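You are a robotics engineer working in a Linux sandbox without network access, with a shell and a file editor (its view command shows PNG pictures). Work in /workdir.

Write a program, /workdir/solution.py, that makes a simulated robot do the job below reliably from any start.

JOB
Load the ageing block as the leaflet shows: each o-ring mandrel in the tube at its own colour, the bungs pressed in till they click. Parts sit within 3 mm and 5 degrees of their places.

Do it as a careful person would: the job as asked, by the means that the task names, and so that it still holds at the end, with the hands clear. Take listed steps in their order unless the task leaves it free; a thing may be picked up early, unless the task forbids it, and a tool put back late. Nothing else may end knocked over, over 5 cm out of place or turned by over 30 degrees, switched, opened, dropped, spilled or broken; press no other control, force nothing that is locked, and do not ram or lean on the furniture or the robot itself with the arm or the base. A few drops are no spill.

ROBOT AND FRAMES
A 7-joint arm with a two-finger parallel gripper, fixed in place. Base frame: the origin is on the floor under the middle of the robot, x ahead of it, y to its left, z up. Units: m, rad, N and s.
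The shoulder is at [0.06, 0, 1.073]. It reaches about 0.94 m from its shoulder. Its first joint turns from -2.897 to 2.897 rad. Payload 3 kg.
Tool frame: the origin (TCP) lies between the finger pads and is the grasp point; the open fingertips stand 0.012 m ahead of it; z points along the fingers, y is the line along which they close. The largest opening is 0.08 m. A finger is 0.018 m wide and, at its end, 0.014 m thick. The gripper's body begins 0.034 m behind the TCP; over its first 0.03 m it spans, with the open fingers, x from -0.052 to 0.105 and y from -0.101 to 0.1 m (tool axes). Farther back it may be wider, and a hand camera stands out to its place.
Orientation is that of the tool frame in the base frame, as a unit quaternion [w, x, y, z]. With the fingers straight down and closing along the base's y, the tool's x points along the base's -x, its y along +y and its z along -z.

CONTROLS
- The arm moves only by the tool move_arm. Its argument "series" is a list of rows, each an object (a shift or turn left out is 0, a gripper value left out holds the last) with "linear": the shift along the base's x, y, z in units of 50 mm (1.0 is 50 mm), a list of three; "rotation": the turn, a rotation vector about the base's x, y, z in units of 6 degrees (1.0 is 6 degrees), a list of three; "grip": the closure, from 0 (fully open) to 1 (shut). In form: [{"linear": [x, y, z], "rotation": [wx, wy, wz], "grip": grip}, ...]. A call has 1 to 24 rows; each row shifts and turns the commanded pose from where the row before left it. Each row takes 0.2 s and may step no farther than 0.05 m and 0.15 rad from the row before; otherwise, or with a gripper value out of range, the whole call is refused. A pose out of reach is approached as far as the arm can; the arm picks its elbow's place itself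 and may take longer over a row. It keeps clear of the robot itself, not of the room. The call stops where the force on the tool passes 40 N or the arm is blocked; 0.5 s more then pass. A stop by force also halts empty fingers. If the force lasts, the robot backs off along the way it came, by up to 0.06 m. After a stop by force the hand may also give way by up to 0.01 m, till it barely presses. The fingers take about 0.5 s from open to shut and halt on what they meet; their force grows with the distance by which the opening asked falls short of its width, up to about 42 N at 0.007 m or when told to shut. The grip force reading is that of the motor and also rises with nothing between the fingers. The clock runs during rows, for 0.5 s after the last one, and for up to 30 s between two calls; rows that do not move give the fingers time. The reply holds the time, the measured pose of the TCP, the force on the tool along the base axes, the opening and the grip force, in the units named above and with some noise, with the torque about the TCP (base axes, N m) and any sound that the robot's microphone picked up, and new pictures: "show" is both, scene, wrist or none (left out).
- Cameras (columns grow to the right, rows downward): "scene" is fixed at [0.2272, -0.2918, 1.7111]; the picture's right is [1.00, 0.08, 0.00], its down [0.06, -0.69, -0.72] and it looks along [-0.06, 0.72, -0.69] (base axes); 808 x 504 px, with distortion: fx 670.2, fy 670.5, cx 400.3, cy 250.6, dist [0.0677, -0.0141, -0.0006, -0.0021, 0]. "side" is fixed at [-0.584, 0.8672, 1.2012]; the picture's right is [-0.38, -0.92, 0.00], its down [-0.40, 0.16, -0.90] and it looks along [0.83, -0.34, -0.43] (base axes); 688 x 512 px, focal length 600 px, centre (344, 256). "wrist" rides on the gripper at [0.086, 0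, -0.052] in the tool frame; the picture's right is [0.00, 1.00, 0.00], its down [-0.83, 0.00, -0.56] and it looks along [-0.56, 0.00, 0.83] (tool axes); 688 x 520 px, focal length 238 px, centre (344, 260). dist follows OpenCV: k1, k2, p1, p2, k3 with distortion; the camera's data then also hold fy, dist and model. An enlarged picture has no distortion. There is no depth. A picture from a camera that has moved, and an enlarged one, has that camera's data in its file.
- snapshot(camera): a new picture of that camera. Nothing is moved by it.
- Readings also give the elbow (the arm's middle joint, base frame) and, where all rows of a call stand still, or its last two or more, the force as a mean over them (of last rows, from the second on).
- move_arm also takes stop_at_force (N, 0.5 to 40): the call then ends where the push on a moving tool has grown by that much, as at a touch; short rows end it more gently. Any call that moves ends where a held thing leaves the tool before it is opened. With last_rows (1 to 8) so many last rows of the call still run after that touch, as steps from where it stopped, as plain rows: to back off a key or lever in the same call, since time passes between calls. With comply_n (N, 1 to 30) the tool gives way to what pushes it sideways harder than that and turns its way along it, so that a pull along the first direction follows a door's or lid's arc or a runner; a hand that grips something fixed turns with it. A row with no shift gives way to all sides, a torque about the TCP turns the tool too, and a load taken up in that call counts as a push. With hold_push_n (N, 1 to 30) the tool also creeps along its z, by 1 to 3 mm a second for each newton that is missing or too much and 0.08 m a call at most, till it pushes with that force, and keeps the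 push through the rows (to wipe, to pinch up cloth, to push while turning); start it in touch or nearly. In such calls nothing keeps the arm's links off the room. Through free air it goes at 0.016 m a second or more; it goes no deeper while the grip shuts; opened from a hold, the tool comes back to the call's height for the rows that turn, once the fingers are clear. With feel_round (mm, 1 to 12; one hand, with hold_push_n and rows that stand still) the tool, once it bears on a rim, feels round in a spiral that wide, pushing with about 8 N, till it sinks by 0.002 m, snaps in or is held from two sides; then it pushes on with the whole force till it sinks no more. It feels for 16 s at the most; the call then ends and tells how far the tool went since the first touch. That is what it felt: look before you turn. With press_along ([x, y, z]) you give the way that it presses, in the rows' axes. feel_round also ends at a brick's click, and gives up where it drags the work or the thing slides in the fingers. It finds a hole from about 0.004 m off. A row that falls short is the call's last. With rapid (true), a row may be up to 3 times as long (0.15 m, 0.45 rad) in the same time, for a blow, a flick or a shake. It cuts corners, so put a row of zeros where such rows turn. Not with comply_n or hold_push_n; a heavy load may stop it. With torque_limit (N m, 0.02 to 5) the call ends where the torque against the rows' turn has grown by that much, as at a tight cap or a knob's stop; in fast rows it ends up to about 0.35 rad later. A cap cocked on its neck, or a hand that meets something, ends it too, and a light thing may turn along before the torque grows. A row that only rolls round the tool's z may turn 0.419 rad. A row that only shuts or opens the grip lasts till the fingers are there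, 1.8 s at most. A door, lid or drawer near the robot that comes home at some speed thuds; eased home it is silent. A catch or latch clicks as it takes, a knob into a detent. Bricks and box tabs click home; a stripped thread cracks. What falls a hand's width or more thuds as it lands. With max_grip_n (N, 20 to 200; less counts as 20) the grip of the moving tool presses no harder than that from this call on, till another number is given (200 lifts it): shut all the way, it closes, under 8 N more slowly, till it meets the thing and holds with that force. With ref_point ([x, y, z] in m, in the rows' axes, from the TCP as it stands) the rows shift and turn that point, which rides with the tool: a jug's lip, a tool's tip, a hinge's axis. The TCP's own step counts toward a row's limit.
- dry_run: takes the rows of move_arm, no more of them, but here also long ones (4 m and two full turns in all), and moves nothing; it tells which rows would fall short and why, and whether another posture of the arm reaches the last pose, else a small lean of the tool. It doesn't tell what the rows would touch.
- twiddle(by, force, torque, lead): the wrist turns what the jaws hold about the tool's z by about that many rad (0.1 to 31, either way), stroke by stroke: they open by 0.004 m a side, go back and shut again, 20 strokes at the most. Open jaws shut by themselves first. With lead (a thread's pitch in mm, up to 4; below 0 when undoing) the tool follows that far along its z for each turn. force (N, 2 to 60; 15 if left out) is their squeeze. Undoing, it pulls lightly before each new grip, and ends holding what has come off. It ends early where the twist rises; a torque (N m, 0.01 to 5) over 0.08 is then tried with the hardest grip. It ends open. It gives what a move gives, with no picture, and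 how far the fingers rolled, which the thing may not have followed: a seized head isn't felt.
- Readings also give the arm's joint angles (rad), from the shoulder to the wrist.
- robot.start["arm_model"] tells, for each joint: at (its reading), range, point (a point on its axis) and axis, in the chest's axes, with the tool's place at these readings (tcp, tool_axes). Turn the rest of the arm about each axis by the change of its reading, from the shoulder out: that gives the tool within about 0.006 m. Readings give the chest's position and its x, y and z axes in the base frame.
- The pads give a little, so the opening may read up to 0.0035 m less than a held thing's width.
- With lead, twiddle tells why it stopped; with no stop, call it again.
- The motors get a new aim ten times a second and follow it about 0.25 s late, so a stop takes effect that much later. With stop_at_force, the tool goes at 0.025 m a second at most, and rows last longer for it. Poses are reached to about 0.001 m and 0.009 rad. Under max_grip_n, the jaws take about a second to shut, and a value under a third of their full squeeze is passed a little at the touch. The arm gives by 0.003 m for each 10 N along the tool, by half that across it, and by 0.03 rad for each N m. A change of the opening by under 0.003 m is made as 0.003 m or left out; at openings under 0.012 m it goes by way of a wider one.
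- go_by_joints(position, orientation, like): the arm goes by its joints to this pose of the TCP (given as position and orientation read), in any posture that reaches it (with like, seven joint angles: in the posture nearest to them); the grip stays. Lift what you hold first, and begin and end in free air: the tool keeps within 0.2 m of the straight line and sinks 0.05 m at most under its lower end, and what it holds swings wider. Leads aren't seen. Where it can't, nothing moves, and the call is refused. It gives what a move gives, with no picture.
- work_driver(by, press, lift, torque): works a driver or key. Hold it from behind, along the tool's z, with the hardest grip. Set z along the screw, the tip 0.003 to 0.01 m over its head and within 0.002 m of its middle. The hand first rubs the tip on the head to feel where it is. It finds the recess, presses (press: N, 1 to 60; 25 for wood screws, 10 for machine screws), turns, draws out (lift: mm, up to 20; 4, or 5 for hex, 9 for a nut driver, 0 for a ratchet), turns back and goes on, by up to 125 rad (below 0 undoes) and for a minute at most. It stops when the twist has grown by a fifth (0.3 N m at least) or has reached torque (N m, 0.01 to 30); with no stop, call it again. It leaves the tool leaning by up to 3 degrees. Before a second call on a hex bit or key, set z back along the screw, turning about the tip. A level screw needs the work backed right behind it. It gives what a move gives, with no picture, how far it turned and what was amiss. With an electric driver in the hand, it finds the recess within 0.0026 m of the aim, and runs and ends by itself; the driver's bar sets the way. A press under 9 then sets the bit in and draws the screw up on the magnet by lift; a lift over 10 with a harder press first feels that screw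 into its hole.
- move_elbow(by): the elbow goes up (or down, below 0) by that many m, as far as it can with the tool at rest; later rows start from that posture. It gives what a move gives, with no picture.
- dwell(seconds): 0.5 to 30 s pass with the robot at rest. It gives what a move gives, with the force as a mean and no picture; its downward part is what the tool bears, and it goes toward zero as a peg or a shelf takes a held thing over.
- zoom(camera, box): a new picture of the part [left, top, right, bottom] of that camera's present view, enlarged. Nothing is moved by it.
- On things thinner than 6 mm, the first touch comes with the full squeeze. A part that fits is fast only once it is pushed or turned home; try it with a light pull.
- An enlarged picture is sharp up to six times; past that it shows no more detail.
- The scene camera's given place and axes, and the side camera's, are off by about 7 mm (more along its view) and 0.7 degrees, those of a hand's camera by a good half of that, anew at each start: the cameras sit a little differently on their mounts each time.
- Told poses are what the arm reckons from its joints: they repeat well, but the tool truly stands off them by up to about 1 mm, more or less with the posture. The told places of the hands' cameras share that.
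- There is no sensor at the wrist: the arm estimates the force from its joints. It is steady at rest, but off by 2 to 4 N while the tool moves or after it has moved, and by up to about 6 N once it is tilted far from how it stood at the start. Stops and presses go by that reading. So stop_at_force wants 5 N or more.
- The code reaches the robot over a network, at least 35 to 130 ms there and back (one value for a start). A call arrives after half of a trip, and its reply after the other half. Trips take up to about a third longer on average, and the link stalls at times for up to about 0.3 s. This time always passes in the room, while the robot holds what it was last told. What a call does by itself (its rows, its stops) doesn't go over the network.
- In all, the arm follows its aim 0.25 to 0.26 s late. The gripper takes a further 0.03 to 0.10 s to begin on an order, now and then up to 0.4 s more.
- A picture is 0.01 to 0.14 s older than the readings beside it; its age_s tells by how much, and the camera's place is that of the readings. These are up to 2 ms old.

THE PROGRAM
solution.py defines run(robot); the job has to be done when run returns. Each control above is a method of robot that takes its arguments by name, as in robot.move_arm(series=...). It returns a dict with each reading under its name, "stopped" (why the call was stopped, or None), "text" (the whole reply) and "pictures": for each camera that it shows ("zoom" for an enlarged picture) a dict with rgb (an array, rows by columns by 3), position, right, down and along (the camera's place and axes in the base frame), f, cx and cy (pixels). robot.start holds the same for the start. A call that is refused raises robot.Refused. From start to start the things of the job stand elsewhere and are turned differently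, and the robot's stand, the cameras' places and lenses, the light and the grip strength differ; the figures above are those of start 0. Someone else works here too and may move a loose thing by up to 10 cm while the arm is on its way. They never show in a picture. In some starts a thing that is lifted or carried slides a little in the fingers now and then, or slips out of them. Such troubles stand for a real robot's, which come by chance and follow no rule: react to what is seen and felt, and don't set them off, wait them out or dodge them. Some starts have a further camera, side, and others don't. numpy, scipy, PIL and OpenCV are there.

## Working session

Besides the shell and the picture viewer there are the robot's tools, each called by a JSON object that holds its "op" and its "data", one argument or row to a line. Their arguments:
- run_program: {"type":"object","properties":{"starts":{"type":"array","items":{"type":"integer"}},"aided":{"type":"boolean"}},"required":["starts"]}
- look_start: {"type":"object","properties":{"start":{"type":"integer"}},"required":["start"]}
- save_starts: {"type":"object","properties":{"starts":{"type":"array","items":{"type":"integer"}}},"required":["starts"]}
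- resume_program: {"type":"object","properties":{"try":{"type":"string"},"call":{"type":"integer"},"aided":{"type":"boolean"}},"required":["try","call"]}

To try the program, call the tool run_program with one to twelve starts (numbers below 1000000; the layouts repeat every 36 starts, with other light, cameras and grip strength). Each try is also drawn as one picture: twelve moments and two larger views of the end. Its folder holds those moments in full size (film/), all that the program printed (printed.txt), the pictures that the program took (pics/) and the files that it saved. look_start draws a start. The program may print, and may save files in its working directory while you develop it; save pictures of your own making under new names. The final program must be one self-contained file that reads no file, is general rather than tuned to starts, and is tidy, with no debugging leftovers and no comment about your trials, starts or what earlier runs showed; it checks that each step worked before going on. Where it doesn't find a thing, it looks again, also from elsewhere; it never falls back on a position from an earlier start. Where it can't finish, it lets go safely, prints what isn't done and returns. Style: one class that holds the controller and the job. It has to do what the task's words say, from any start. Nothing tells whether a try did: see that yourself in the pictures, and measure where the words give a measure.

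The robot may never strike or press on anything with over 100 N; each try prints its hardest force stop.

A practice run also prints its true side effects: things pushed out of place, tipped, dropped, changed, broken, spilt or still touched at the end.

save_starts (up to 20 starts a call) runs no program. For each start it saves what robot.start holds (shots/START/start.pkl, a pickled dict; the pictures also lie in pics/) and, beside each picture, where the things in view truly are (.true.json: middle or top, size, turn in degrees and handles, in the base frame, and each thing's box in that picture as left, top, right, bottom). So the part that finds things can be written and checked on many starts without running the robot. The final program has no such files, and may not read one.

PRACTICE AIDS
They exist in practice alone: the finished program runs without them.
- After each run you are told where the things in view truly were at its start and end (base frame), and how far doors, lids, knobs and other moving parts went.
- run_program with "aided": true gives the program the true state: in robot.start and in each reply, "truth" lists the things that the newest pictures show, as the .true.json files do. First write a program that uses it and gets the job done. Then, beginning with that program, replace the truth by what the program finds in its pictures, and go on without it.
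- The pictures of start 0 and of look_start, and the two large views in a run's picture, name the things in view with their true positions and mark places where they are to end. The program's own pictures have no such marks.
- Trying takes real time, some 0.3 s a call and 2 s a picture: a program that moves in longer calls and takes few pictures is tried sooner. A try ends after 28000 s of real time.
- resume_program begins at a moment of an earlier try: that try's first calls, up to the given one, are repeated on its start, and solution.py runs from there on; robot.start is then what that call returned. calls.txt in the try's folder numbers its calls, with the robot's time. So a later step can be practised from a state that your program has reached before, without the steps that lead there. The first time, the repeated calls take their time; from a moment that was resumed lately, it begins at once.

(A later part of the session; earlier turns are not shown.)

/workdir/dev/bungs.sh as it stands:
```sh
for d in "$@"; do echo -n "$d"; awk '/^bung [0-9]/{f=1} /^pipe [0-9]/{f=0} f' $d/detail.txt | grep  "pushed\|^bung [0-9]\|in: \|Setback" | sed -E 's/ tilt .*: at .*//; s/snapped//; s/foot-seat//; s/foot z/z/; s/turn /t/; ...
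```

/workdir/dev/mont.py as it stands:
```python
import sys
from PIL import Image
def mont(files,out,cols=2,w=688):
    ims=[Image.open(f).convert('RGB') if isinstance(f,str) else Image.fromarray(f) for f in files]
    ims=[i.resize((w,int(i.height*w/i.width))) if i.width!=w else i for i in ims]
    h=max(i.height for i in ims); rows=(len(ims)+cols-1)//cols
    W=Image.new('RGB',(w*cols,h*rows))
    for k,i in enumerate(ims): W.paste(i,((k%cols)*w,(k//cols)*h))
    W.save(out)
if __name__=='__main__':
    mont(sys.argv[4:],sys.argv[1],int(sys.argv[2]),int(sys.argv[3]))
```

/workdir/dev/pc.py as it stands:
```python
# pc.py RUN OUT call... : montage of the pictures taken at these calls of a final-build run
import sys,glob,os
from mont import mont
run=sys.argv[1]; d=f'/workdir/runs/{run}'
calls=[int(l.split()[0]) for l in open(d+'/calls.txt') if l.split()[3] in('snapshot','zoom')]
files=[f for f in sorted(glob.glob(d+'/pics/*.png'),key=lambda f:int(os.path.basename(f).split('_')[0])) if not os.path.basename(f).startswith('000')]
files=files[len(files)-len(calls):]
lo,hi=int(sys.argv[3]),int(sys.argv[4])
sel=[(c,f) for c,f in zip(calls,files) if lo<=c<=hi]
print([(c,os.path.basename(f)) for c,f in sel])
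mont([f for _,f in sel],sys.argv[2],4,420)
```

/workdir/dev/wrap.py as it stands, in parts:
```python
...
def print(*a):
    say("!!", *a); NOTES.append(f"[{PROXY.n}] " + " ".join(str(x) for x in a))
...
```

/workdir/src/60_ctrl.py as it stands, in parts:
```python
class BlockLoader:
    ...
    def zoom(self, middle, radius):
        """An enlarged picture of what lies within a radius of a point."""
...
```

```bash
cd /workdir; bash dev/bungs.sh runs/04[0137]_start* | grep -v "^$" | awk -F';' 'NF>6 || /^runs/' | cut -c1-520 | grep -B1 "^bung" | grep -v "^--"
```

```text
runs/040_start144
bung 0; in: t17 [0.9 0.4 6.2] w3; pushed: from 6.3 [-3. 1. -0.]; p25 z 4.5 t101 - F24.3; pushed: from 5.7 [-1. -1. -2.]; p30 z -2.4 t102 SNAP F28.0;
bung 3; pushed: from 10.6 [-2. 1. 5.]; p8 z -0.4 t31 - F8.7; in: t31 [ 0.6 -0.4 -0.4] w319; pushed: from 6.1 [-1. 3. -2.]; p25 z -1.2 t116 SNAP F24.5;
runs/040_start165
bung 0; in: t-30 [1.1 0.7 9.1] w321; pushed: from 5.8 [-3. -1. 7.]; p25 z 4.8 t55 - F24.3; pushed: from 5.6 [-0. -1. 1.]; p30 z -1.4 t55 SNAP F30.5;
bung 1; in: t-34 [0.7 0.8 9.6] w3; pushed: from 6.1 [0. 0. 6.]; p25 z 5.3 t51 - F25.4; pushed: from 6.1 [-0. 0. 1.]; p30 z -0.2 t51 SNAP F26.9;
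runs/040_start167
bung 1; in: t-9 [0.8 1. 9.2] w301; pushed: from 8.5 [-3. -1. 12.]; p25 z 6.0 t76 - F23.3; pushed: from 6.7 [-3. -2. 5.]; p30 z 4.9 t76 - F30.2; pushed: from 5.9 [0. 0. 1.]; p30 z -0.6 t76 SNAP F29.9;
runs/040_start168
bung 0; in: t34 [ 0.4 -0.5 10.1] w319; pushed: from 8.1 [ 1. -1. 4.]; p25 z 3.9 t119 - F23.8; pushed: from 5.3 [ 1. -1. 0.]; p30 z -2.5 t119 SNAP F30.0;
runs/040_start171
bung 3; pushed: from 10.3 [0. 1. 2.]; p8 z 9.7 t14 - F7.1; in: t14 [ 0.7 -0.6 9.7] w32; pushed: from 6.3 [-3. -0. 1.]; p25 z 0.7 t99 SNAP F24.4;
runs/040_start172
bung 1; in: t-49 [-0.7 1. 6.1] w322; pushed: from 6.8 [ 1. -1. 0.]; p25 z 4.6 t37 - F24.4; pushed: from 5.9 [-0. 0. 1.]; p30 z -2.7 t37 SNAP F29.2;
runs/040_start173
bung 0; in: t24 [-0. -0.5 6.4] w313; pushed: from 5.9 [-2. -0. 2.]; p25 z 2.9 t109 - F24.0; pushed: from 6.1 [-2. 0. 0.]; p30 z -2.1 t109 SNAP F24.6;
bung 2; pushed: from 10.3 [-2. 1. 1.]; p8 z 9.1 t-48 - F6.9; in: t-48 [0. 0.7 9.1] w319; pushed: from 8.0 [-3. -1. 5.]; p25 z 4.4 t38 - F22.7; pushed: from 5.7 [-2. 0. 1.]; p30 z -1.0 t37 SNAP F22.3;
runs/041_start146
bung 1; in: t30 [-0.4 0.4 9.3] w3; pushed: from 5.7 [-3. 0. 9.]; p25 z 4.4 t115 - F24.0; pushed: from 5.8 [-1. -0. 1.]; p30 z -0.5 t115 SNAP F28.6;
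bung 2; in: t-56 [0.4 0.4 6.9] w311; pushed: from 6.2 [-1. -1. 4.]; p25 z 4.2 t29 - F24.4; pushed: from 5.5 [-2. 1. 0.]; p30 z -2.0 t29 SNAP F28.2;
runs/041_start147
bung 0; in: t57 [0.4 0.8 5.5] w319; pushed: from 8.1 [-1. -2. 3.]; p25 z 4.6 t142 - F25.0; pushed: from 7.0 [-1. -1. 2.]; p30 z 1.9 t142 - F29.5; pushed: from 5.8 [ 1. 1. -0.]; p30 z -5.4 t142 SNAP F24.8;
bung 1; in: t-28 [ 0. -0.6 5.7] w299; pushed: from 6.4 [-1. -1. -0.]; p25 z 4.3 t57 - F24.2; pushed: from 5.7 [ 3. -1. -1.]; p30 z 2.7 t57 - F30.1; pushed: from 6.3 [ 1. 0. -2.]; p30 z -4.4 t57 SNAP F22.8;
runs/041_start148
bung 0; in: t29 [ 1.2 -0.1 6. ] w3; pushed: from 6.4 [1. 2. 0.]; p25 z 4.4 t114 - F23.7; pushed: from 5.9 [ 2. -0. -0.]; p30 z -1.5 t114 SNAP F25.0;
bung 1; in: t-56 [-0.1 -0.8 5.4] w318; pushed: from 6.0 [1. 0. 1.]; p25 z 3.3 t29 - F25.3; pushed: from 5.9 [ 2. 1. -0.]; p30 z 2.6 t29 - F29.4; pushed: from 6.0 [2. 0. 0.]; p30 z 2.2 t29 - F33.9; pushed: from 6.0 [ 1. 0. -2.]; p30 z -5.9 t29 SNAP F27.9;
bung 3; in: t14 [-0.7 0.2 6.6] w298; pushed: from 6.1 [2. 1. 2.]; p25 z 3.9 t98 - F23.8; pushed: from 5.5 [ 1. 0. -1.]; p30 z -2.4 t99 SNAP F25.3;
runs/041_start149
bung 0; in: t9 [-0.5 -0. 6.3] w312; pushed: from 5.6 [ 2. 1. -0.]; p25 z 2.5 t94 - F24.3; pushed: from 6.1 [ 1. -0. 0.]; p30 z 1.8 t94 - F29.7; pushed: from 6.4 [ 0. 0. -1.]; p30 z -7.0 t95 SNAP F25.5;
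bung 1; in: t23 [ 0. -0.2 5.5] w312; pushed: from 7.8 [3. 1. 3.]; p25 z 1.3 t109 - F24.0; pushed: from 6.0 [ 2. 1. -0.]; p30 z 1.0 t108 - F28.5; pushed: from 5.8 [ 2. -0. -0.]; p30 z 1.0 t108 - F33.6; pushed: from 5.5 [1. 1. 0.]; p30 z -7.3 t108 SNAP F28.7;
runs/041_start150
bung 1; in: t-27 [0.7 0.7 8.4] w317; pushed: from 6.4 [-1. -2. 4.]; p25 z 5.6 t58 - F24.1; pushed: from 5.6 [ 0. 1. -2.]; p30 z -2.2 t59 SNAP F26.7;
runs/041_start151
bung 3; in: t31 [ 0.4 -0.4 6. ] w316; pushed: from 6.6 [-2. 1. 2.]; p25 z 4.9 t116 - F24.9; pushed: from 6.2 [-0. -0. -1.]; p30 z 3.3 t116 - F30.0; pushed: from 5.9 [-1. -0. -1.]; p30 z -2.7 t116 SNAP F29.9;
runs/041_start152
bung 0; in: t-20 [-0.2 0. 6.2] w31; pushed: from 5.9 [-0. -0. -1.]; p25 z 4.3 t65 - F24.9; pushed: from 5.1 [-1. -1. -1.]; p30 z -3.1 t65 SNAP F24.2;
bung 1; in: t-18 [0.9 0.1 9. ] w307; pushed: from 5.9 [-1. -1. 4.]; p25 z 4.3 t67 - F23.8; pushed: from 5.6 [-1. -1. -1.]; p30 z -1.4 t67 SNAP F29.8;
runs/041_start153
bung 3; in: t3 [ 0.2 -0.3 7. ] w3; pushed: from 6.5 [1. 0. 5.]; p25 z 2.2 t88 - F25.0; pushed: from 5.4 [ 0. -0. 1.]; p30 z 1.0 t88 SNAP F15.7;
runs/041_start154
bung 2; in: t32 [-0.4 1.3 9.1] w319; pushed: from 6.1 [-2. -3. 7.]; p25 z 4.7 t117 - F26.0; pushed: from 5.8 [-0. -1. 1.]; p30 z -1.4 t117 SNAP F30.7;
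bung 3; in: t37 [-0.6 0.8 6.1] w3; pushed: from 6.8 [-1. -1. 3.]; p25 z 4.8 t122 - F24.4; pushed: from 5.6 [-0. 1. 1.]; p30 z -1.0 t122 SNAP F29.6;
runs/041_start155
bung 0; in: t-55 [-0.3 -0.3 6. ] w32; pushed: from 6.2 [0. 2. 0.]; p25 z 4.2 t30 - F24.9; pushed: from 5.0 [-1. 1. -1.]; p30 z -1.4 t30 SNAP F25.0;
runs/041_start156
bung 0; in: t-44 [1.8 0.1 6.4] w3; pushed: from 6.6 [-1. -1. 1.]; p25 z 4.3 t41 - F24.7; pushed: from 5.8 [-2. 1. -2.]; p30 z -2.2 t40 SNAP F17.2;
runs/043_start158
bung 1; pushed: from 10.6 [ 2. -1. 1.]; p8 z 9.6 t17 - F5.9; in: t17 [0.6 1.2 9.6] w319; pushed: from 6.6 [ 0. -0. 5.]; p25 z 4.6 t103 - F24.1; pushed: from 5.3 [ 0. -0. 0.]; p30 z -1.5 t102 SNAP F23.7;
bung 2; in: t21 [0.8 0.7 6. ] w311; pushed: from 5.4 [1. 0. 0.]; p25 z 3.5 t106 - F25.3; pushed: from 5.4 [ 1. -2. -0.]; p30 z -3.4 t106 SNAP F30.4;
bung 3; in: t26 [ 0.5 -0.1 5.7] w319; pushed: from 5.9 [ 0. -1. 0.]; p25 z 2.9 t112 - F24.7; pushed: from 5.6 [ 0. -1. -1.]; p30 z -2.4 t111 SNAP F24.4;
runs/043_start159
bung 1; in: t-1 [ 0.8 -0.1 8.9] w317; pushed: from 6.3 [ 0. -0. 7.]; p25 z 4.5 t84 - F25.7; pushed: from 5.7 [-0. 1. -0.]; p30 z -2.2 t84 SNAP F25.4;
runs/043_start160
bung 0; pushed: from 11.2 [ 0. -2. 1.]; p8 z 10.8 t15 - F7.9; in: t15 [ 0.1 -0.3 9.6] w299; pushed: from 6.0 [ 2. -1. 6.]; p25 z 0.4 t100 SNAP F22.6;
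bung 1; in: t20 [ 0. -0. 5.8] w311; pushed: from 6.3 [ 1. -0. 1.]; p25 z 4.8 t105 - F23.6; pushed: from 5.5 [ 0. -0. -1.]; p30 z -2.8 t105 SNAP F29.2;
runs/043_start161
bung 2; in: t21 [-0.6 -0.6 4.8] w3; pushed: from 6.9 [2. 1. 0.]; p25 z 4.4 t105 - F22.7; pushed: from 6.2 [-0. 1. -4.]; p30 z -2.1 t106 SNAP F24.0;
runs/043_start162
bung 1; pushed: from 11.5 [-1. 1. 2.]; p8 z 10.0 t22 - F8.6; in: t22 [ 0.7 0.2 10. ] w324; pushed: from 6.6 [-0. 2. 7.]; p25 z 4.3 t107 - F22.9; pushed: from 5.7 [1. 1. 1.]; p30 z -0.3 t107 SNAP F24.0;
runs/043_start163
bung 2; in: t8 [ 0.8 -0.6 5.9] w3; pushed: from 6.2 [-2. 1. 5.]; p25 z 5.4 t94 - F24.5; pushed: from 6.2 [-1. 0. 4.]; p30 z 0.6 t94 SNAP F30.1;
bung 3; pushed: from 11.8 [ 0. -0. 2.]; p8 z 12.5 t12 - F7.0; pushed: from 12.1 [ 1. -1. 2.]; p8 z 11.4 t12 - F7.4; in: t12 [1.3 1.1 9.5] w3; pushed: from 6.9 [-0. -3. 8.]; p25 z 5.6 t97 - F26.1; pushed: from 6.7 [ 1. -3. 4.]; p30 z 1.1 t97 SNAP F19.1;
runs/043_start180
bung 0; in: t7 [ 0.3 -0. 5.9] w301; pushed: from 6.3 [ 0. 0. -1.]; p25 z 2.9 t91 - F24.3; pushed: from 6.6 [-1. 1. -4.]; p30 z -4.4 t91 SNAP F7.4;
runs/043_start181
bung 1; in: t16 [-0.2 -0.6 5.9] w311; pushed: from 6.5 [2. 0. 3.]; p25 z 4.5 t101 - F23.5; pushed: from 6.0 [ 0. -1. 0.]; p30 z -0.2 t101 SNAP F18.2;
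runs/043_start182
bung 0; in: t16 [-0.1 -0.1 6.5] w307; pushed: from 5.1 [1. 1. 1.]; p25 z 2.8 t101 - F24.5; pushed: from 5.7 [2. 2. 1.]; p30 z -3.8 t101 SNAP F28.9;
bung 1; pushed: from 11.0 [1. 2. 2.]; p8 z 10.3 t30 - F5.7; in: t30 [0. 0.6 8.8] w299; pushed: from 5.8 [-0. 2. 4.]; p25 z -0.1 t115 SNAP F24.2;
bung 2; in: t34 [ 0.3 -0.1 6.3] w299; pushed: from 7.0 [1. 1. 4.]; p25 z 6.5 t119 - F22.8; pushed: from 7.3 [2. 1. 4.]; p30 z 1.8 t119 SNAP F27.0;
bung 3; in: t38 [0.4 0.8 6.3] w322; pushed: from 6.6 [1. 2. 4.]; p25 z 4.0 t123 - F25.1; pushed: from 5.2 [1. 2. 1.]; p30 z -0.4 t123 SNAP F22.8;
runs/043_start184
bung 2; in: t19 [-0.7 -0.8 10.1] w301; pushed: from 5.2 [3. 2. 5.]; p25 z 4.3 t104 - F24.0; pushed: from 5.6 [ 1. 1. -1.]; p30 z -3.4 t104 SNAP F24.6;
runs/047_start186
bung 1; pushed: from 10.9 [-0. -1. 2.]; p8 z 11.6 t-27 - F8.2; in: t-27 [0.9 1.2 7.8] w322; pushed: from 5.0 [-1. -1. 4.]; p25 z 2.9 t58 - F23.8; pushed: from 5.3 [-0. -1. -0.]; p30 z -3.0 t58 SNAP F23.4;
runs/047_start30
bung 1; in: t-45 [ 0.3 -1. 5.8] w315; pushed: from 6.1 [-2. 0. -0.]; p25 z -1.0 t39 SNAP F23.7;!! Setback: no bung is to be seen.;!! Setback: no bung is to be seen.;!! Setback: no bung is to be seen.;!! Setback: no bung is to be seen.;!! Setback: no bung is to be seen.;!! Setback: no bung is to be seen.;!! Setback: no bung is to be seen.;!! Setback: no bung is to be seen.;!! Setback: no bung is to be seen.;!! Setback: no bung is to be seen.;!! Setback: no bung is to be seen.;!! Setback: no bung is to be seen.;!! Se
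runs/047_start31
bung 1; in: t-37 [ 0.1 -1.1 6.1] w319; pushed: from 6.3 [-0. -0. 1.]; p25 z 3.2 t48 - F24.2; pushed: from 5.4 [-0. -1. -0.]; p30 z -0.9 t48 SNAP F22.0;
```

```bash
cd /workdir/dev; python3 pc.py 045_start186 ../pics/m186.png 425 470; grep -n "" ../runs/045_start186/calls.txt | sed -n 425,470p | cut -d: -f2 | tr '\n' ';'
```

```text
[(427, '472_wrist.png'), (428, '473_zoom.png'), (432, '477_zoom.png'), (439, '485_wrist.png'), (440, '486_zoom.png'), (442, '488_zoom.png'), (447, '493_zoom.png'), (450, '496_wrist.png'), (451, '497_zoom.png'), (456, '502_zoom.png'), (460, '506_wrist.png'), (461, '507_zoom.png'), (463, '510_zoom.png'), (470, '517_zoom.png')]
425 597.6 s dry_run;426 601.4 s move_arm;427 601.4 s snapshot;428 601.5 s zoom;429 602.9 s move_arm;430 604.9 s move_arm;431 606.0 s move_arm;432 606.1 s zoom;433 607.3 s move_arm;434 608.5 s move_arm;435 609.6 s move_arm;436 610.6 s move_arm;437 610.7 s dry_run;438 615.0 s move_arm;439 615.1 s snapshot;440 615.2 s zoom;441 617.5 s move_arm;442 617.5 s zoom;443 619.4 s move_arm;444 622.1 s move_arm;445 623.8 s move_arm;446 625.8 s move_arm;447 625.8 s zoom;448 626.0 s dry_run;449 629.8 s move_arm;450 629.8 s snapshot;451 629.9 s zoom;452 631.6 s move_arm;453 633.3 s move_arm;454 634.5 s move_arm;455 635.6 s move_arm;456 635.7 s zoom;457 637.1 s move_arm;458 637.2 s dry_run;459 641.6 s move_arm;460 641.6 s snapshot;461 641.7 s zoom;462 644.0 s move_arm;463 644.0 s zoom;464 645.9 s move_arm;465 647.0 s move_arm;466 648.2 s move_arm;467 650.7 s move_arm;468 651.7 s move_arm;469 653.6 s move_arm;470 653.7 s zoom;
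```

```bash
cd /workdir/dev; python3 pc.py 045_start186 ../pics/m186.png 471 525; sed -n 470,540p ../runs/045_start186/calls.txt | tr '\n' ';'
```

```text
[(472, '519_wrist.png'), (473, '520_zoom.png'), (476, '523_wrist.png'), (477, '524_zoom.png'), (480, '527_wrist.png'), (481, '528_zoom.png'), (483, '530_wrist.png'), (485, '532_wrist.png'), (487, '535_wrist.png'), (489, '537_wrist.png'), (491, '539_wrist.png'), (493, '541_wrist.png'), (495, '543_zoom.png'), (497, '545_zoom.png'), (499, '547_zoom.png'), (501, '549_zoom.png'), (503, '552_wrist.png'), (504, '553_zoom.png'), (506, '555_wrist.png'), (507, '556_zoom.png'), (510, '559_wrist.png'), (511, '560_zoom.png'), (513, '562_wrist.png'), (516, '565_wrist.png'), (519, '568_wrist.png'), (521, '570_wrist.png'), (523, '572_wrist.png'), (525, '574_wrist.png')]
470 653.7 s zoom;471 655.7 s move_arm;472 655.8 s snapshot;473 655.8 s zoom;474 659.7 s move_arm;475 660.5 s move_elbow;476 660.6 s snapshot;477 660.7 s zoom;478 666.1 s move_arm;479 666.9 s move_arm;480 666.9 s snapshot;481 667.0 s zoom;482 672.2 s move_arm;483 672.3 s snapshot;484 675.5 s move_arm;485 675.5 s snapshot;486 678.7 s move_arm;487 678.7 s snapshot;488 682.1 s move_arm;489 682.1 s snapshot;490 685.7 s move_arm;491 685.8 s snapshot;492 689.4 s move_arm;493 689.4 s snapshot;494 699.6 s move_arm;495 699.7 s zoom;496 702.7 s move_arm;497 702.7 s zoom;498 705.7 s move_arm;499 705.7 s zoom;500 708.7 s move_arm;501 708.8 s zoom;502 736.6 s move_arm;503 736.6 s snapshot;504 736.7 s zoom;505 740.5 s move_arm;506 740.6 s snapshot;507 740.7 s zoom;508 746.1 s move_arm;509 746.9 s move_arm;510 746.9 s snapshot;511 747.0 s zoom;512 752.4 s move_arm;513 752.5 s snapshot;514 755.9 s move_arm;515 756.7 s move_elbow;516 756.8 s snapshot;517 760.1 s move_arm;518 761.4 s move_elbow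;519 761.4 s snapshot;520 764.8 s move_arm;521 764.8 s snapshot;522 768.8 s move_arm;523 768.9 s snapshot;524 772.9 s move_arm;525 772.9 s snapshot;526 782.1 s move_arm;527 782.1 s snapshot;528 782.2 s zoom;529 786.0 s move_arm;530 786.1 s snapshot;531 786.1 s zoom;532 791.6 s move_arm;533 792.3 s move_arm;534 792.4 s snapshot;535 792.5 s zoom;536 797.5 s move_arm;537 797.5 s snapshot;538 800.5 s move_arm;539 800.6 s snapshot;540 803.5 s move_arm;
```

View /workdir/pics/m186.png

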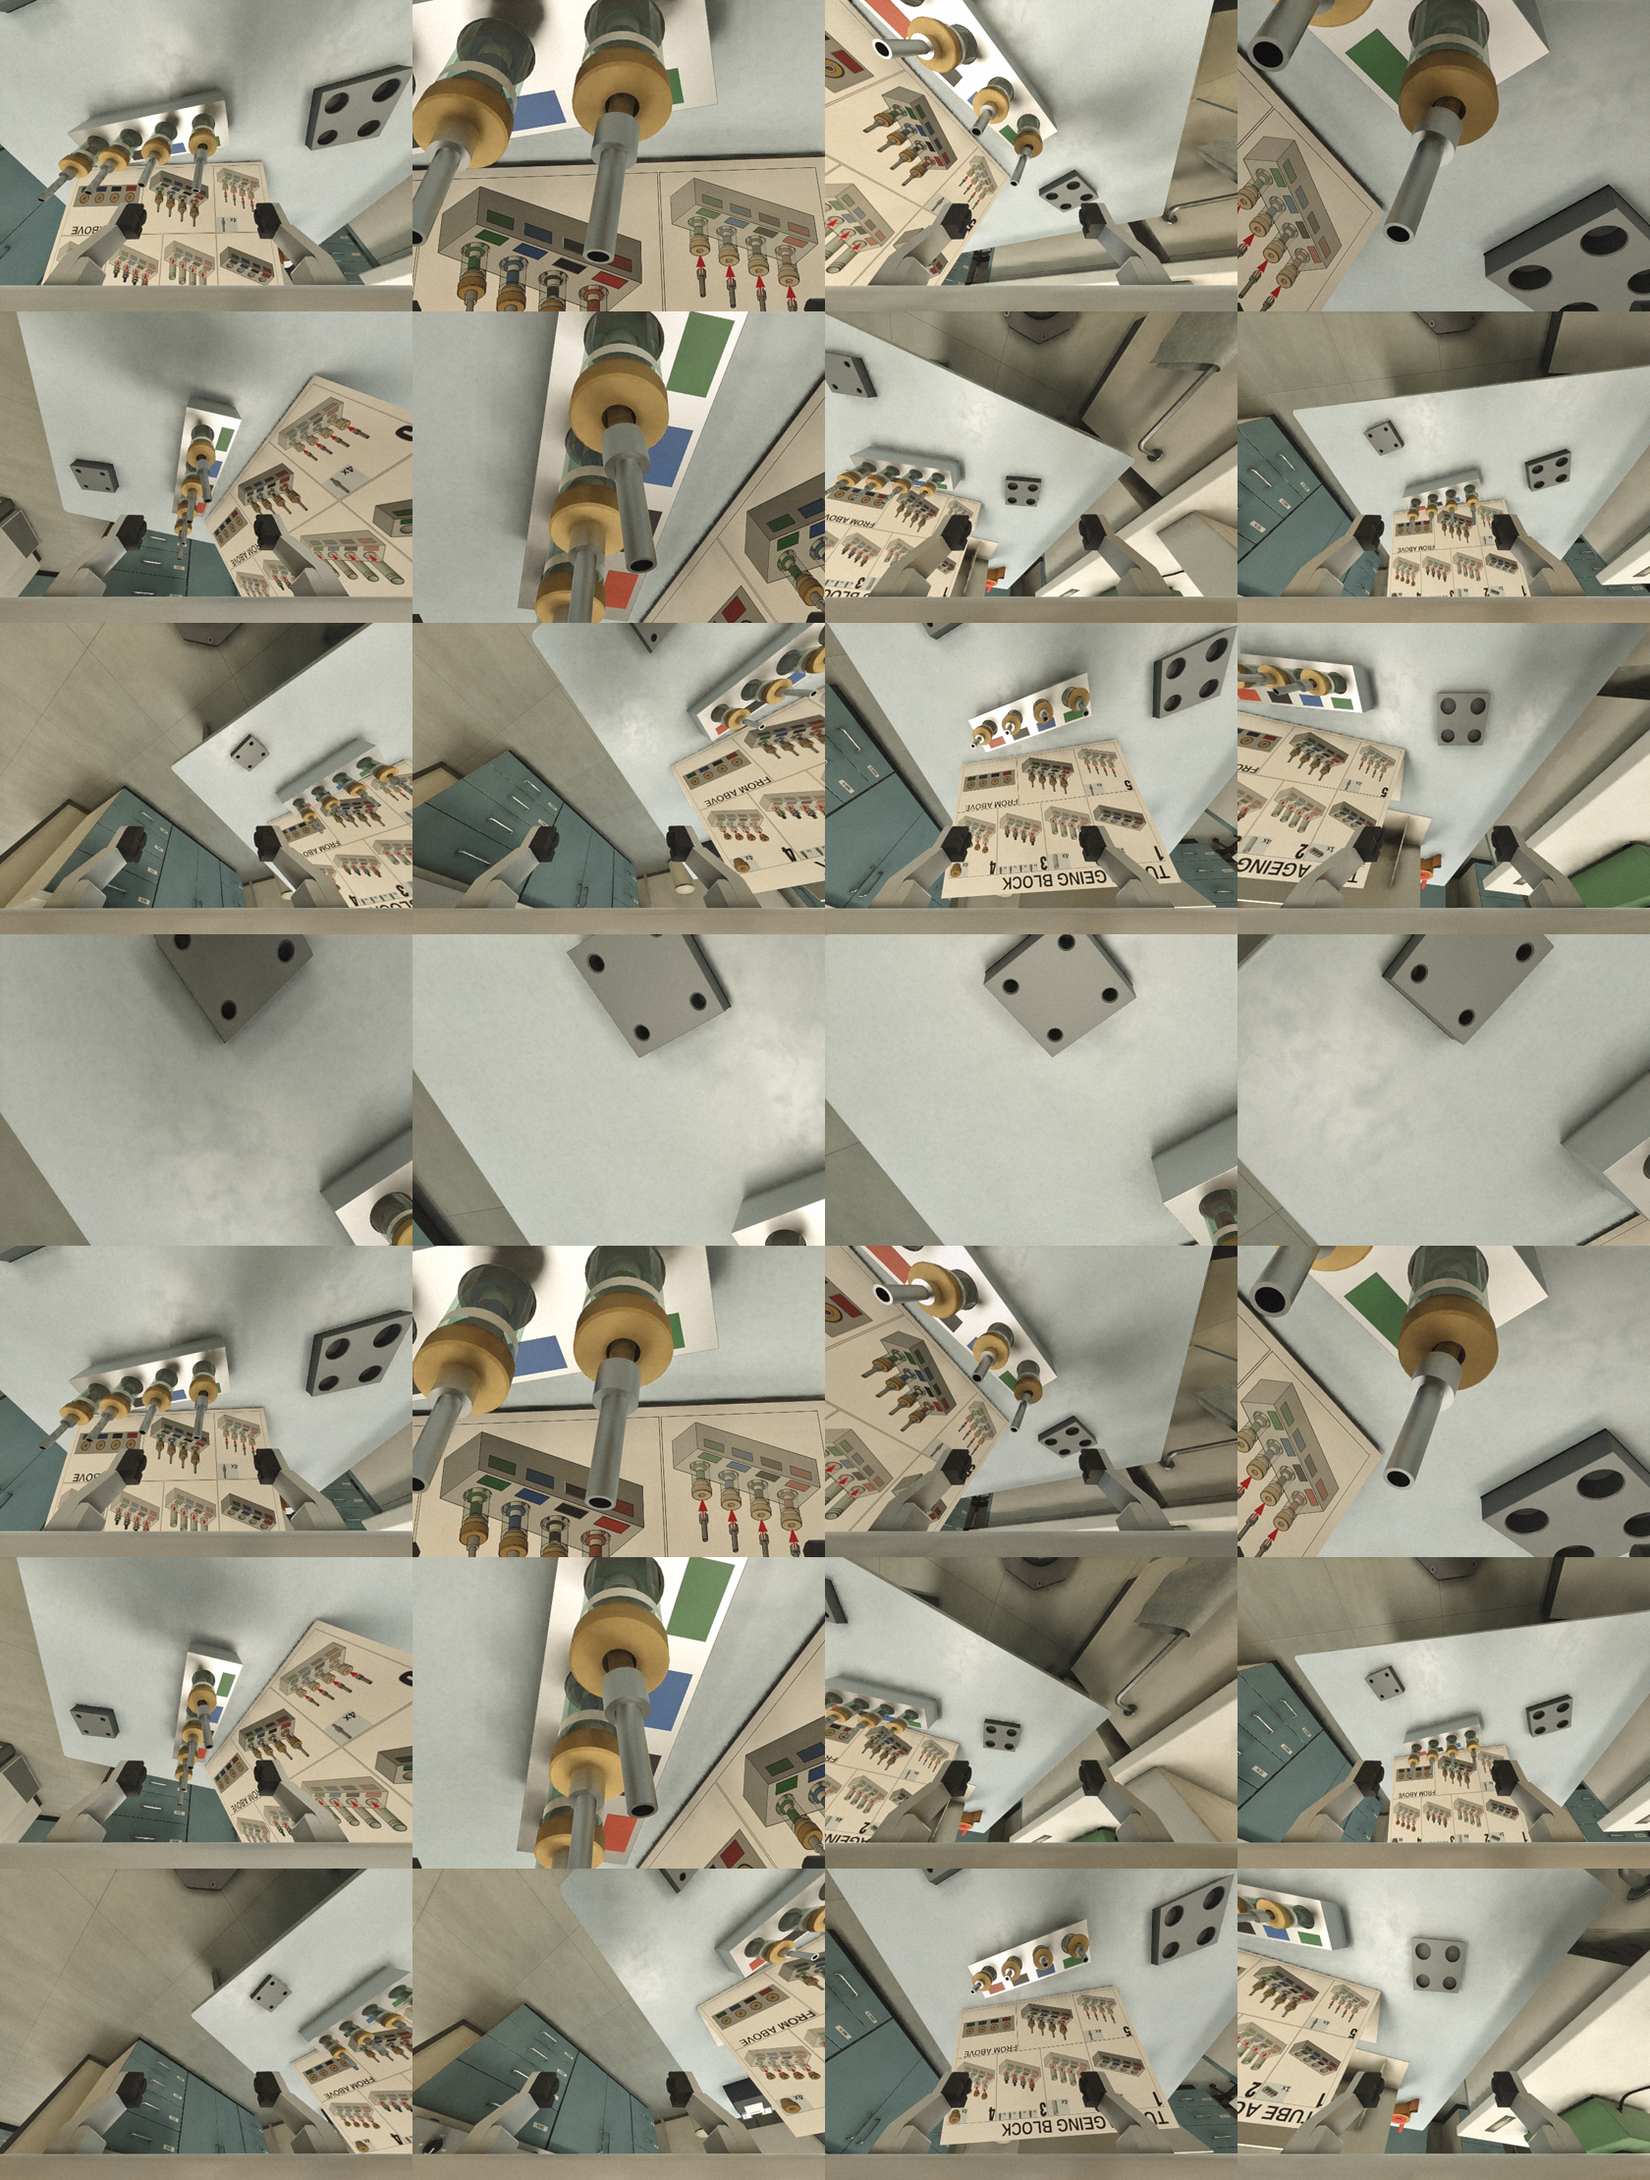

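```bash
cd /workdir/dev; python3 pc.py 045_start186 ../pics/m186.png 447 470
```

```text
[(447, '493_zoom.png'), (450, '496_wrist.png'), (451, '497_zoom.png'), (456, '502_zoom.png'), (460, '506_wrist.png'), (461, '507_zoom.png'), (463, '510_zoom.png'), (470, '517_zoom.png')]
```

View /workdir/pics/m186.png

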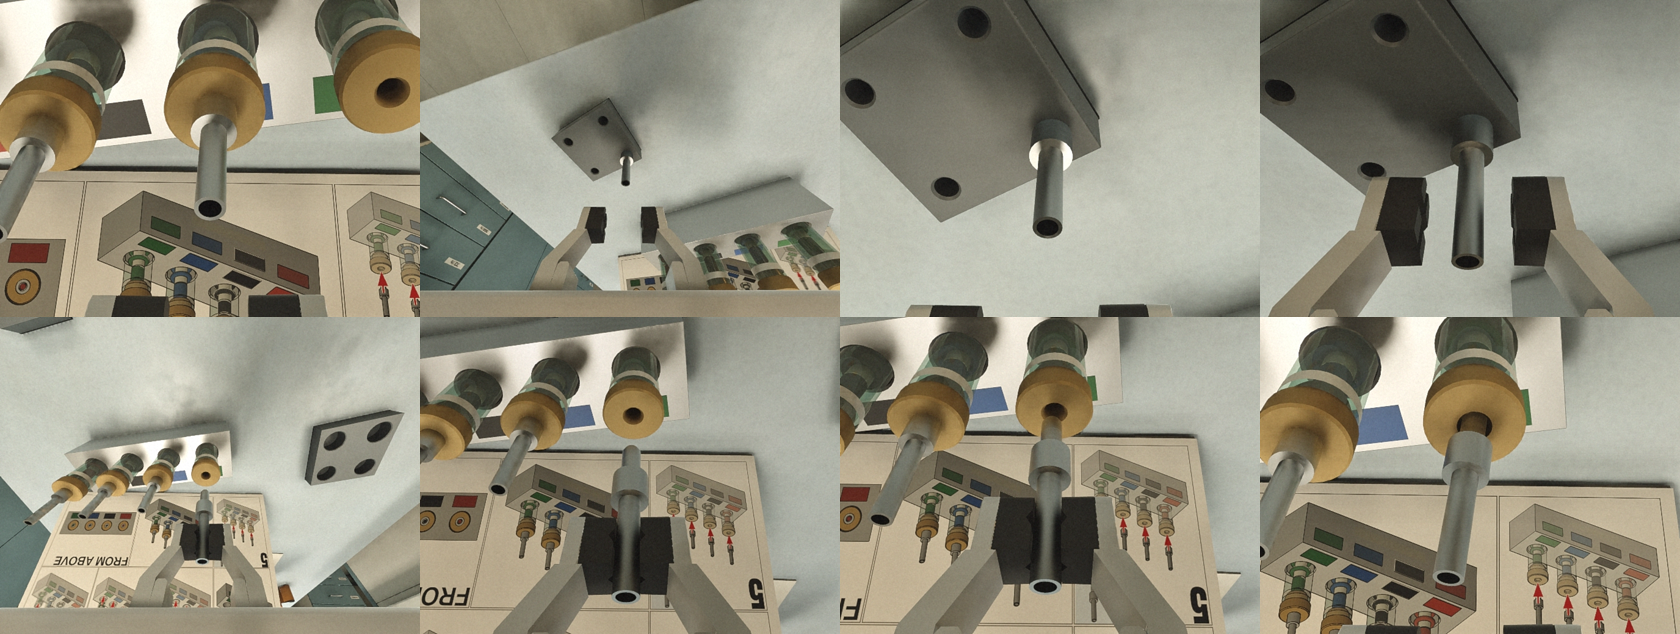

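```bash
cd /workdir; cat > solution.py <<'E'
import numpy as np
def run(robot):
    s = robot.start
    print({k: s[k] for k in ("t", "position", "orientation", "force", "moment", "grip_width", "finger_force")}, s.get("stopped"))
    r = robot.zoom(camera="wrist", box=[264, 230, 424, 410])
    for t in r.get("truth", []):
        if t["centre"][0] < .53 and t["centre"][2] > .78: print(t["name"], t["centre"], t["tilt"], t["foot_top_z"])
E
```

```text
(no output)
```

{"op": "resume_program", "data": {
  "try": "045_start186",
  "call": 466,
  "aided": true
}}

```text
start 186: the program ran to its end; ended at 648 s after 1 calls; force stops 0; side effects: ab vent2 is still touched; picture: runs/050_start186/film.png
truly, at the start (base frame, m): ageing block middle [0.581, 0.424, 0.757], turned 148.0 degrees; ageing tube middle [0.264, 0.487, 0.772], turned -85.0 degrees; ageing tube middle [0.215, 0.43, 0.772], turned 13.0 degrees; ageing tube middle [0.285, 0.711, 0.772], turned 167.0 degrees; ageing tube middle [0.373, 0.648, 0.776], turned 63.0 degrees; o-ring mandrel middle [0.696, 0.248, 0.762], turned 74.0 degrees; o-ring mandrel middle [0.65, 0.207, 0.762], turned 106.0 degrees; o-ring mandrel middle [0.646, 0.104, 0.762], turned 54.0 degrees; o-ring mandrel middle [0.631, 0.013, 0.762], turned -101.0 degrees; vent pipe middle [0.51, 0.19, 0.766], turned 61.0 degrees; vent pipe middle [0.55, 0.167, 0.766], turned 61.0 degrees; vent pipe middle [0.533, 0.23, 0.766], turned 61.0 degrees; vent pipe middle [0.573, 0.207, 0.766], turned 61.0 degrees; bored bung middle [0.318, 0.382, 0.742], turned -28.0 degrees; bored bung middle [0.436, 0.54, 0.742], turned -175.0 degrees; bored bung middle [0.427, 0.351, 0.742], turned -144.0 degrees
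truly, at the end (base frame, m): ageing block middle [0.581, 0.424, 0.757], turned 148.0 degrees; ageing tube middle [0.552, 0.431, 0.787], turned -107.0 degrees; ageing tube middle [0.649, 0.371, 0.787], turned 13.0 degrees; ageing tube middle [0.6, 0.401, 0.787], turned -171.0 degrees; ageing tube middle [0.504, 0.462, 0.787], turned -152.0 degrees; o-ring mandrel middle [0.649, 0.37, 0.781], turned 113.0 degrees; o-ring mandrel middle [0.6, 0.402, 0.781], turned 172.0 degrees; o-ring mandrel middle [0.551, 0.432, 0.781], turned 144.0 degrees; o-ring mandrel middle [0.505, 0.462, 0.781], turned -56.0 degrees; vent pipe middle [0.551, 0.431, 0.856], turned 95.0 degrees; vent pipe middle [0.648, 0.371, 0.856], turned 83.0 degrees; vent pipe middle [0.502, 0.459, 0.88], turned 79.0 degrees; vent pipe middle [0.6, 0.4, 0.856], turned 95.0 degrees; bored bung middle [0.6, 0.401, 0.83], turned 9.0 degrees; bored bung middle [0.504, 0.462, 0.83], turned 28.0 degrees; bored bung middle [0.649, 0.371, 0.83], turned -77.0 degrees
{'t': 648.2, 'position': [0.5018, 0.4584, 0.9003], 'orientation': [0.031, -0.422, 0.906, 0.013], 'force': [-0.3, -1.7, 1.5], 'moment': [0.01, 0.32, 0.2], 'grip_width': 0.008, 'finger_force': 35.0} None
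ageing tube [0.504, 0.462, 0.787] 0 [0.745, 0.83]
o-ring mandrel [0.505, 0.462, 0.781] 0 [0.749, 0.813]
vent pipe [0.502, 0.459, 0.88] 3 [0.848, 0.911]
bored bung [0.504, 0.462, 0.83] 0 [0.818, 0.842]
```

{"op": "resume_program", "data": {
  "try": "045_start186",
  "call": 467,
  "aided": true
}}

```text
start 186: the program ran to its end; ended at 651 s after 1 calls; force stops 0; side effects: ab vent2 is still touched; picture: runs/051_start186/film.png
truly, at the start (base frame, m): ageing block middle [0.581, 0.424, 0.757], turned 148.0 degrees; ageing tube middle [0.264, 0.487, 0.772], turned -85.0 degrees; ageing tube middle [0.215, 0.43, 0.772], turned 13.0 degrees; ageing tube middle [0.285, 0.711, 0.772], turned 167.0 degrees; ageing tube middle [0.373, 0.648, 0.776], turned 63.0 degrees; o-ring mandrel middle [0.696, 0.248, 0.762], turned 74.0 degrees; o-ring mandrel middle [0.65, 0.207, 0.762], turned 106.0 degrees; o-ring mandrel middle [0.646, 0.104, 0.762], turned 54.0 degrees; o-ring mandrel middle [0.631, 0.013, 0.762], turned -101.0 degrees; vent pipe middle [0.51, 0.19, 0.766], turned 61.0 degrees; vent pipe middle [0.55, 0.167, 0.766], turned 61.0 degrees; vent pipe middle [0.533, 0.23, 0.766], turned 61.0 degrees; vent pipe middle [0.573, 0.207, 0.766], turned 61.0 degrees; bored bung middle [0.318, 0.382, 0.742], turned -28.0 degrees; bored bung middle [0.436, 0.54, 0.742], turned -175.0 degrees; bored bung middle [0.427, 0.351, 0.742], turned -144.0 degrees
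truly, at the end (base frame, m): ageing block middle [0.581, 0.424, 0.757], turned 148.0 degrees; ageing tube middle [0.552, 0.431, 0.787], turned -107.0 degrees; ageing tube middle [0.649, 0.371, 0.787], turned 13.0 degrees; ageing tube middle [0.6, 0.401, 0.787], turned -171.0 degrees; ageing tube middle [0.504, 0.461, 0.788], turned -152.0 degrees; o-ring mandrel middle [0.649, 0.37, 0.781], turned 113.0 degrees; o-ring mandrel middle [0.6, 0.402, 0.781], turned 172.0 degrees; o-ring mandrel middle [0.551, 0.432, 0.781], turned 144.0 degrees; o-ring mandrel middle [0.505, 0.462, 0.781], turned -56.0 degrees; vent pipe middle [0.551, 0.431, 0.856], turned 95.0 degrees; vent pipe middle [0.648, 0.371, 0.856], turned 83.0 degrees; vent pipe middle [0.502, 0.459, 0.856], turned 79.0 degrees; vent pipe middle [0.6, 0.4, 0.856], turned 95.0 degrees; bored bung middle [0.6, 0.401, 0.83], turned 9.0 degrees; bored bung middle [0.503, 0.461, 0.83], turned 28.0 degrees; bored bung middle [0.649, 0.371, 0.83], turned -77.0 degrees
{'t': 650.7, 'position': [0.502, 0.4588, 0.8771], 'orientation': [0.031, -0.422, 0.906, 0.013], 'force': [-0.4, -0.3, 3.1], 'moment': [0.03, 0.34, 0.39], 'grip_width': 0.008, 'finger_force': 35.5} None
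ageing tube [0.504, 0.461, 0.788] 1 [0.745, 0.831]
o-ring mandrel [0.505, 0.462, 0.781] 1 [0.749, 0.814]
vent pipe [0.502, 0.459, 0.856] 3 [0.825, 0.888]
bored bung [0.503, 0.461, 0.83] 1 [0.818, 0.843]
```

{"op": "resume_program", "data": {
  "try": "045_start186",
  "call": 468,
  "aided": true
}}

```text
start 186: the program ran to its end; ended at 652 s after 1 calls; force stops 0; side effects: none; picture: runs/052_start186/film.png
truly, at the start (base frame, m): ageing block middle [0.581, 0.424, 0.757], turned 148.0 degrees; ageing tube middle [0.264, 0.487, 0.772], turned -85.0 degrees; ageing tube middle [0.215, 0.43, 0.772], turned 13.0 degrees; ageing tube middle [0.285, 0.711, 0.772], turned 167.0 degrees; ageing tube middle [0.373, 0.648, 0.776], turned 63.0 degrees; o-ring mandrel middle [0.696, 0.248, 0.762], turned 74.0 degrees; o-ring mandrel middle [0.65, 0.207, 0.762], turned 106.0 degrees; o-ring mandrel middle [0.646, 0.104, 0.762], turned 54.0 degrees; o-ring mandrel middle [0.631, 0.013, 0.762], turned -101.0 degrees; vent pipe middle [0.51, 0.19, 0.766], turned 61.0 degrees; vent pipe middle [0.55, 0.167, 0.766], turned 61.0 degrees; vent pipe middle [0.533, 0.23, 0.766], turned 61.0 degrees; vent pipe middle [0.573, 0.207, 0.766], turned 61.0 degrees; bored bung middle [0.318, 0.382, 0.742], turned -28.0 degrees; bored bung middle [0.436, 0.54, 0.742], turned -175.0 degrees; bored bung middle [0.427, 0.351, 0.742], turned -144.0 degrees
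truly, at the end (base frame, m): ageing block middle [0.581, 0.424, 0.757], turned 148.0 degrees; ageing tube middle [0.552, 0.431, 0.787], turned -107.0 degrees; ageing tube middle [0.649, 0.371, 0.787], turned 13.0 degrees; ageing tube middle [0.6, 0.401, 0.787], turned -171.0 degrees; ageing tube middle [0.503, 0.462, 0.787], turned -164.0 degrees; o-ring mandrel middle [0.649, 0.37, 0.781], turned 113.0 degrees; o-ring mandrel middle [0.6, 0.402, 0.781], turned 172.0 degrees; o-ring mandrel middle [0.551, 0.432, 0.781], turned 144.0 degrees; o-ring mandrel middle [0.503, 0.461, 0.781], turned -73.0 degrees; vent pipe middle [0.551, 0.431, 0.856], turned 95.0 degrees; vent pipe middle [0.648, 0.371, 0.856], turned 83.0 degrees; vent pipe middle [0.508, 0.463, 0.864], turned 148.0 degrees; vent pipe middle [0.6, 0.4, 0.856], turned 95.0 degrees; bored bung middle [0.6, 0.401, 0.83], turned 9.0 degrees; bored bung middle [0.503, 0.462, 0.83], turned 16.0 degrees; bored bung middle [0.649, 0.371, 0.83], turned -77.0 degrees
{'t': 651.7, 'position': [0.5016, 0.4585, 0.8753], 'orientation': [0.033, -0.422, 0.906, 0.015], 'force': [0.3, -0.5, 0.6], 'moment': [-0.09, 0.21, 0.35], 'grip_width': 0.0161, 'finger_force': 0.0} None
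ageing tube [0.503, 0.462, 0.787] 0 [0.745, 0.83]
o-ring mandrel [0.503, 0.461, 0.781] 0 [0.749, 0.813]
vent pipe [0.508, 0.463, 0.864] 12 [0.832, 0.896]
bored bung [0.503, 0.462, 0.83] 1 [0.818, 0.842]
```

```bash
cd /workdir; grep -h -A1 -B1 "series': 1}" runs/047_start186/texts.txt | tail -24 | cut -c1-330
```

```text
#359 dry_run {'series': 1} every row is in reach=
every row is in reach
--
#366 move_arm {'series': 10, 'stop_at_force': 8} stopped=stopped in row 10: the force on the tool changed by as much as was asked; the commanded pose now lies on the row's line, as far along as the tool got | t=505.1 | position=[0.5999, 0.4013, 0.8772] | force=[-0.2, -0.9, 2.0] | grip_width=0.0077 | finger_force=35.0 | joint ang
#367 move_arm {'series': 1} t=506.0 | position=[0.5994, 0.4011, 0.8771] | force=[-0.4, -1.3, 0.4] | mean force=[-0.16, -1.12, 1.11] | grip_width=0.0157 | finger_force=0.1 | joint angles=[0.4, 0.627, 0.274, 1.709, -0.215, 0.841, -0.103]
#368 move_arm {'series': 7} t=508.0 | position=[0.5991, 0.401, 0.9315] | force=[0.1, -1.2, -1.2] | mean force=[0.17, -1.21, -0.91] | grip_width=0.0157 | finger_force=0.1 | joint angles=[0.387, 0.543, 0.293, 1.693, -0.187, 0.939, -0.119]
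--
#380 zoom {'camera': 'wrist', 'box': [226, 220, 444, 438]} 2.39 times; it has an f, cx and cy of its own=
#381 move_arm {'series': 1} t=521.5 | position=[0.5109, 0.189, 0.7866] | force=[0.1, -0.3, -1.2] | mean force=[0.1, -0.32, -1.07] | grip_width=0.0077 | finger_force=34.5 | joint angles=[0.246, 0.408, 0.127, 2.412, -0.152, 0.325, 0.155]
#382 dry_run {'series': 1} every row is in reach=
every row is in reach
--
#389 move_arm {'series': 10, 'stop_at_force': 8} t=532.9 | position=[0.551, 0.4308, 0.8761] | force=[0.9, -0.3, 5.8] | grip_width=0.0077 | finger_force=35.1 | joint angles=[0.443, 0.572, 0.304, 1.813, -0.234, 0.777, -0.002]
#390 move_arm {'series': 1} t=534.2 | position=[0.5509, 0.4308, 0.876] | force=[0.5, -1.2, 1.1] | mean force=[0.38, -0.98, 1.22] | grip_width=0.0157 | finger_force=0.1 | joint angles=[0.443, 0.572, 0.304, 1.815, -0.234, 0.777, -0.002]
#391 move_arm {'series': 7} t=536.2 | position=[0.5501, 0.4298, 0.9299] | force=[0.9, -0.7, -1.1] | mean force=[0.77, -1.54, -0.72] | grip_width=0.0157 | finger_force=0.1 | joint angles=[0.426, 0.485, 0.326, 1.801, -0.195, 0.88, -0.024]
--
#402 zoom {'camera': 'wrist', 'box': [225, 222, 443, 440]} 2.39 times; it has an f, cx and cy of its own=
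#403 move_arm {'series': 1} t=548.3 | position=[0.5335, 0.2295, 0.7862] | force=[0.1, -0.6, -0.5] | mean force=[0.04, -0.9, -0.05] | grip_width=0.008 | finger_force=35.1 | joint angles=[0.269, 0.476, 0.159, 2.281, -0.19, 0.396, 0.061]
#404 dry_run {'series': 1} every row is in reach=
every row is in reach
--
#412 move_arm {'series': 11, 'stop_at_force': 8} t=560.8 | position=[0.504, 0.4629, 0.8766] | force=[-0.2, -3.7, 6.4] | grip_width=0.008 | finger_force=34.6 | joint angles=[0.499, 0.552, 0.332, 1.854, -0.248, 0.777, 0.093]
#413 move_arm {'series': 1} t=562.7 | position=[0.504, 0.463, 0.8766] | force=[0.1, -2.8, 0.6] | mean force=[0.05, -2.84, 0.72] | grip_width=0.0161 | finger_force=0.0 | joint angles=[0.499, 0.552, 0.332, 1.854, -0.246, 0.778, 0.093]
#414 move_arm {'series': 7} t=564.6 | position=[0.5033, 0.4623, 0.9285] | force=[0.4, -1.1, -1.4] | mean force=[0.31, -1.24, -1.36] | grip_width=0.0161 | finger_force=0.1 | joint angles=[0.48, 0.463, 0.358, 1.845, -0.206, 0.871, 0.066]
```

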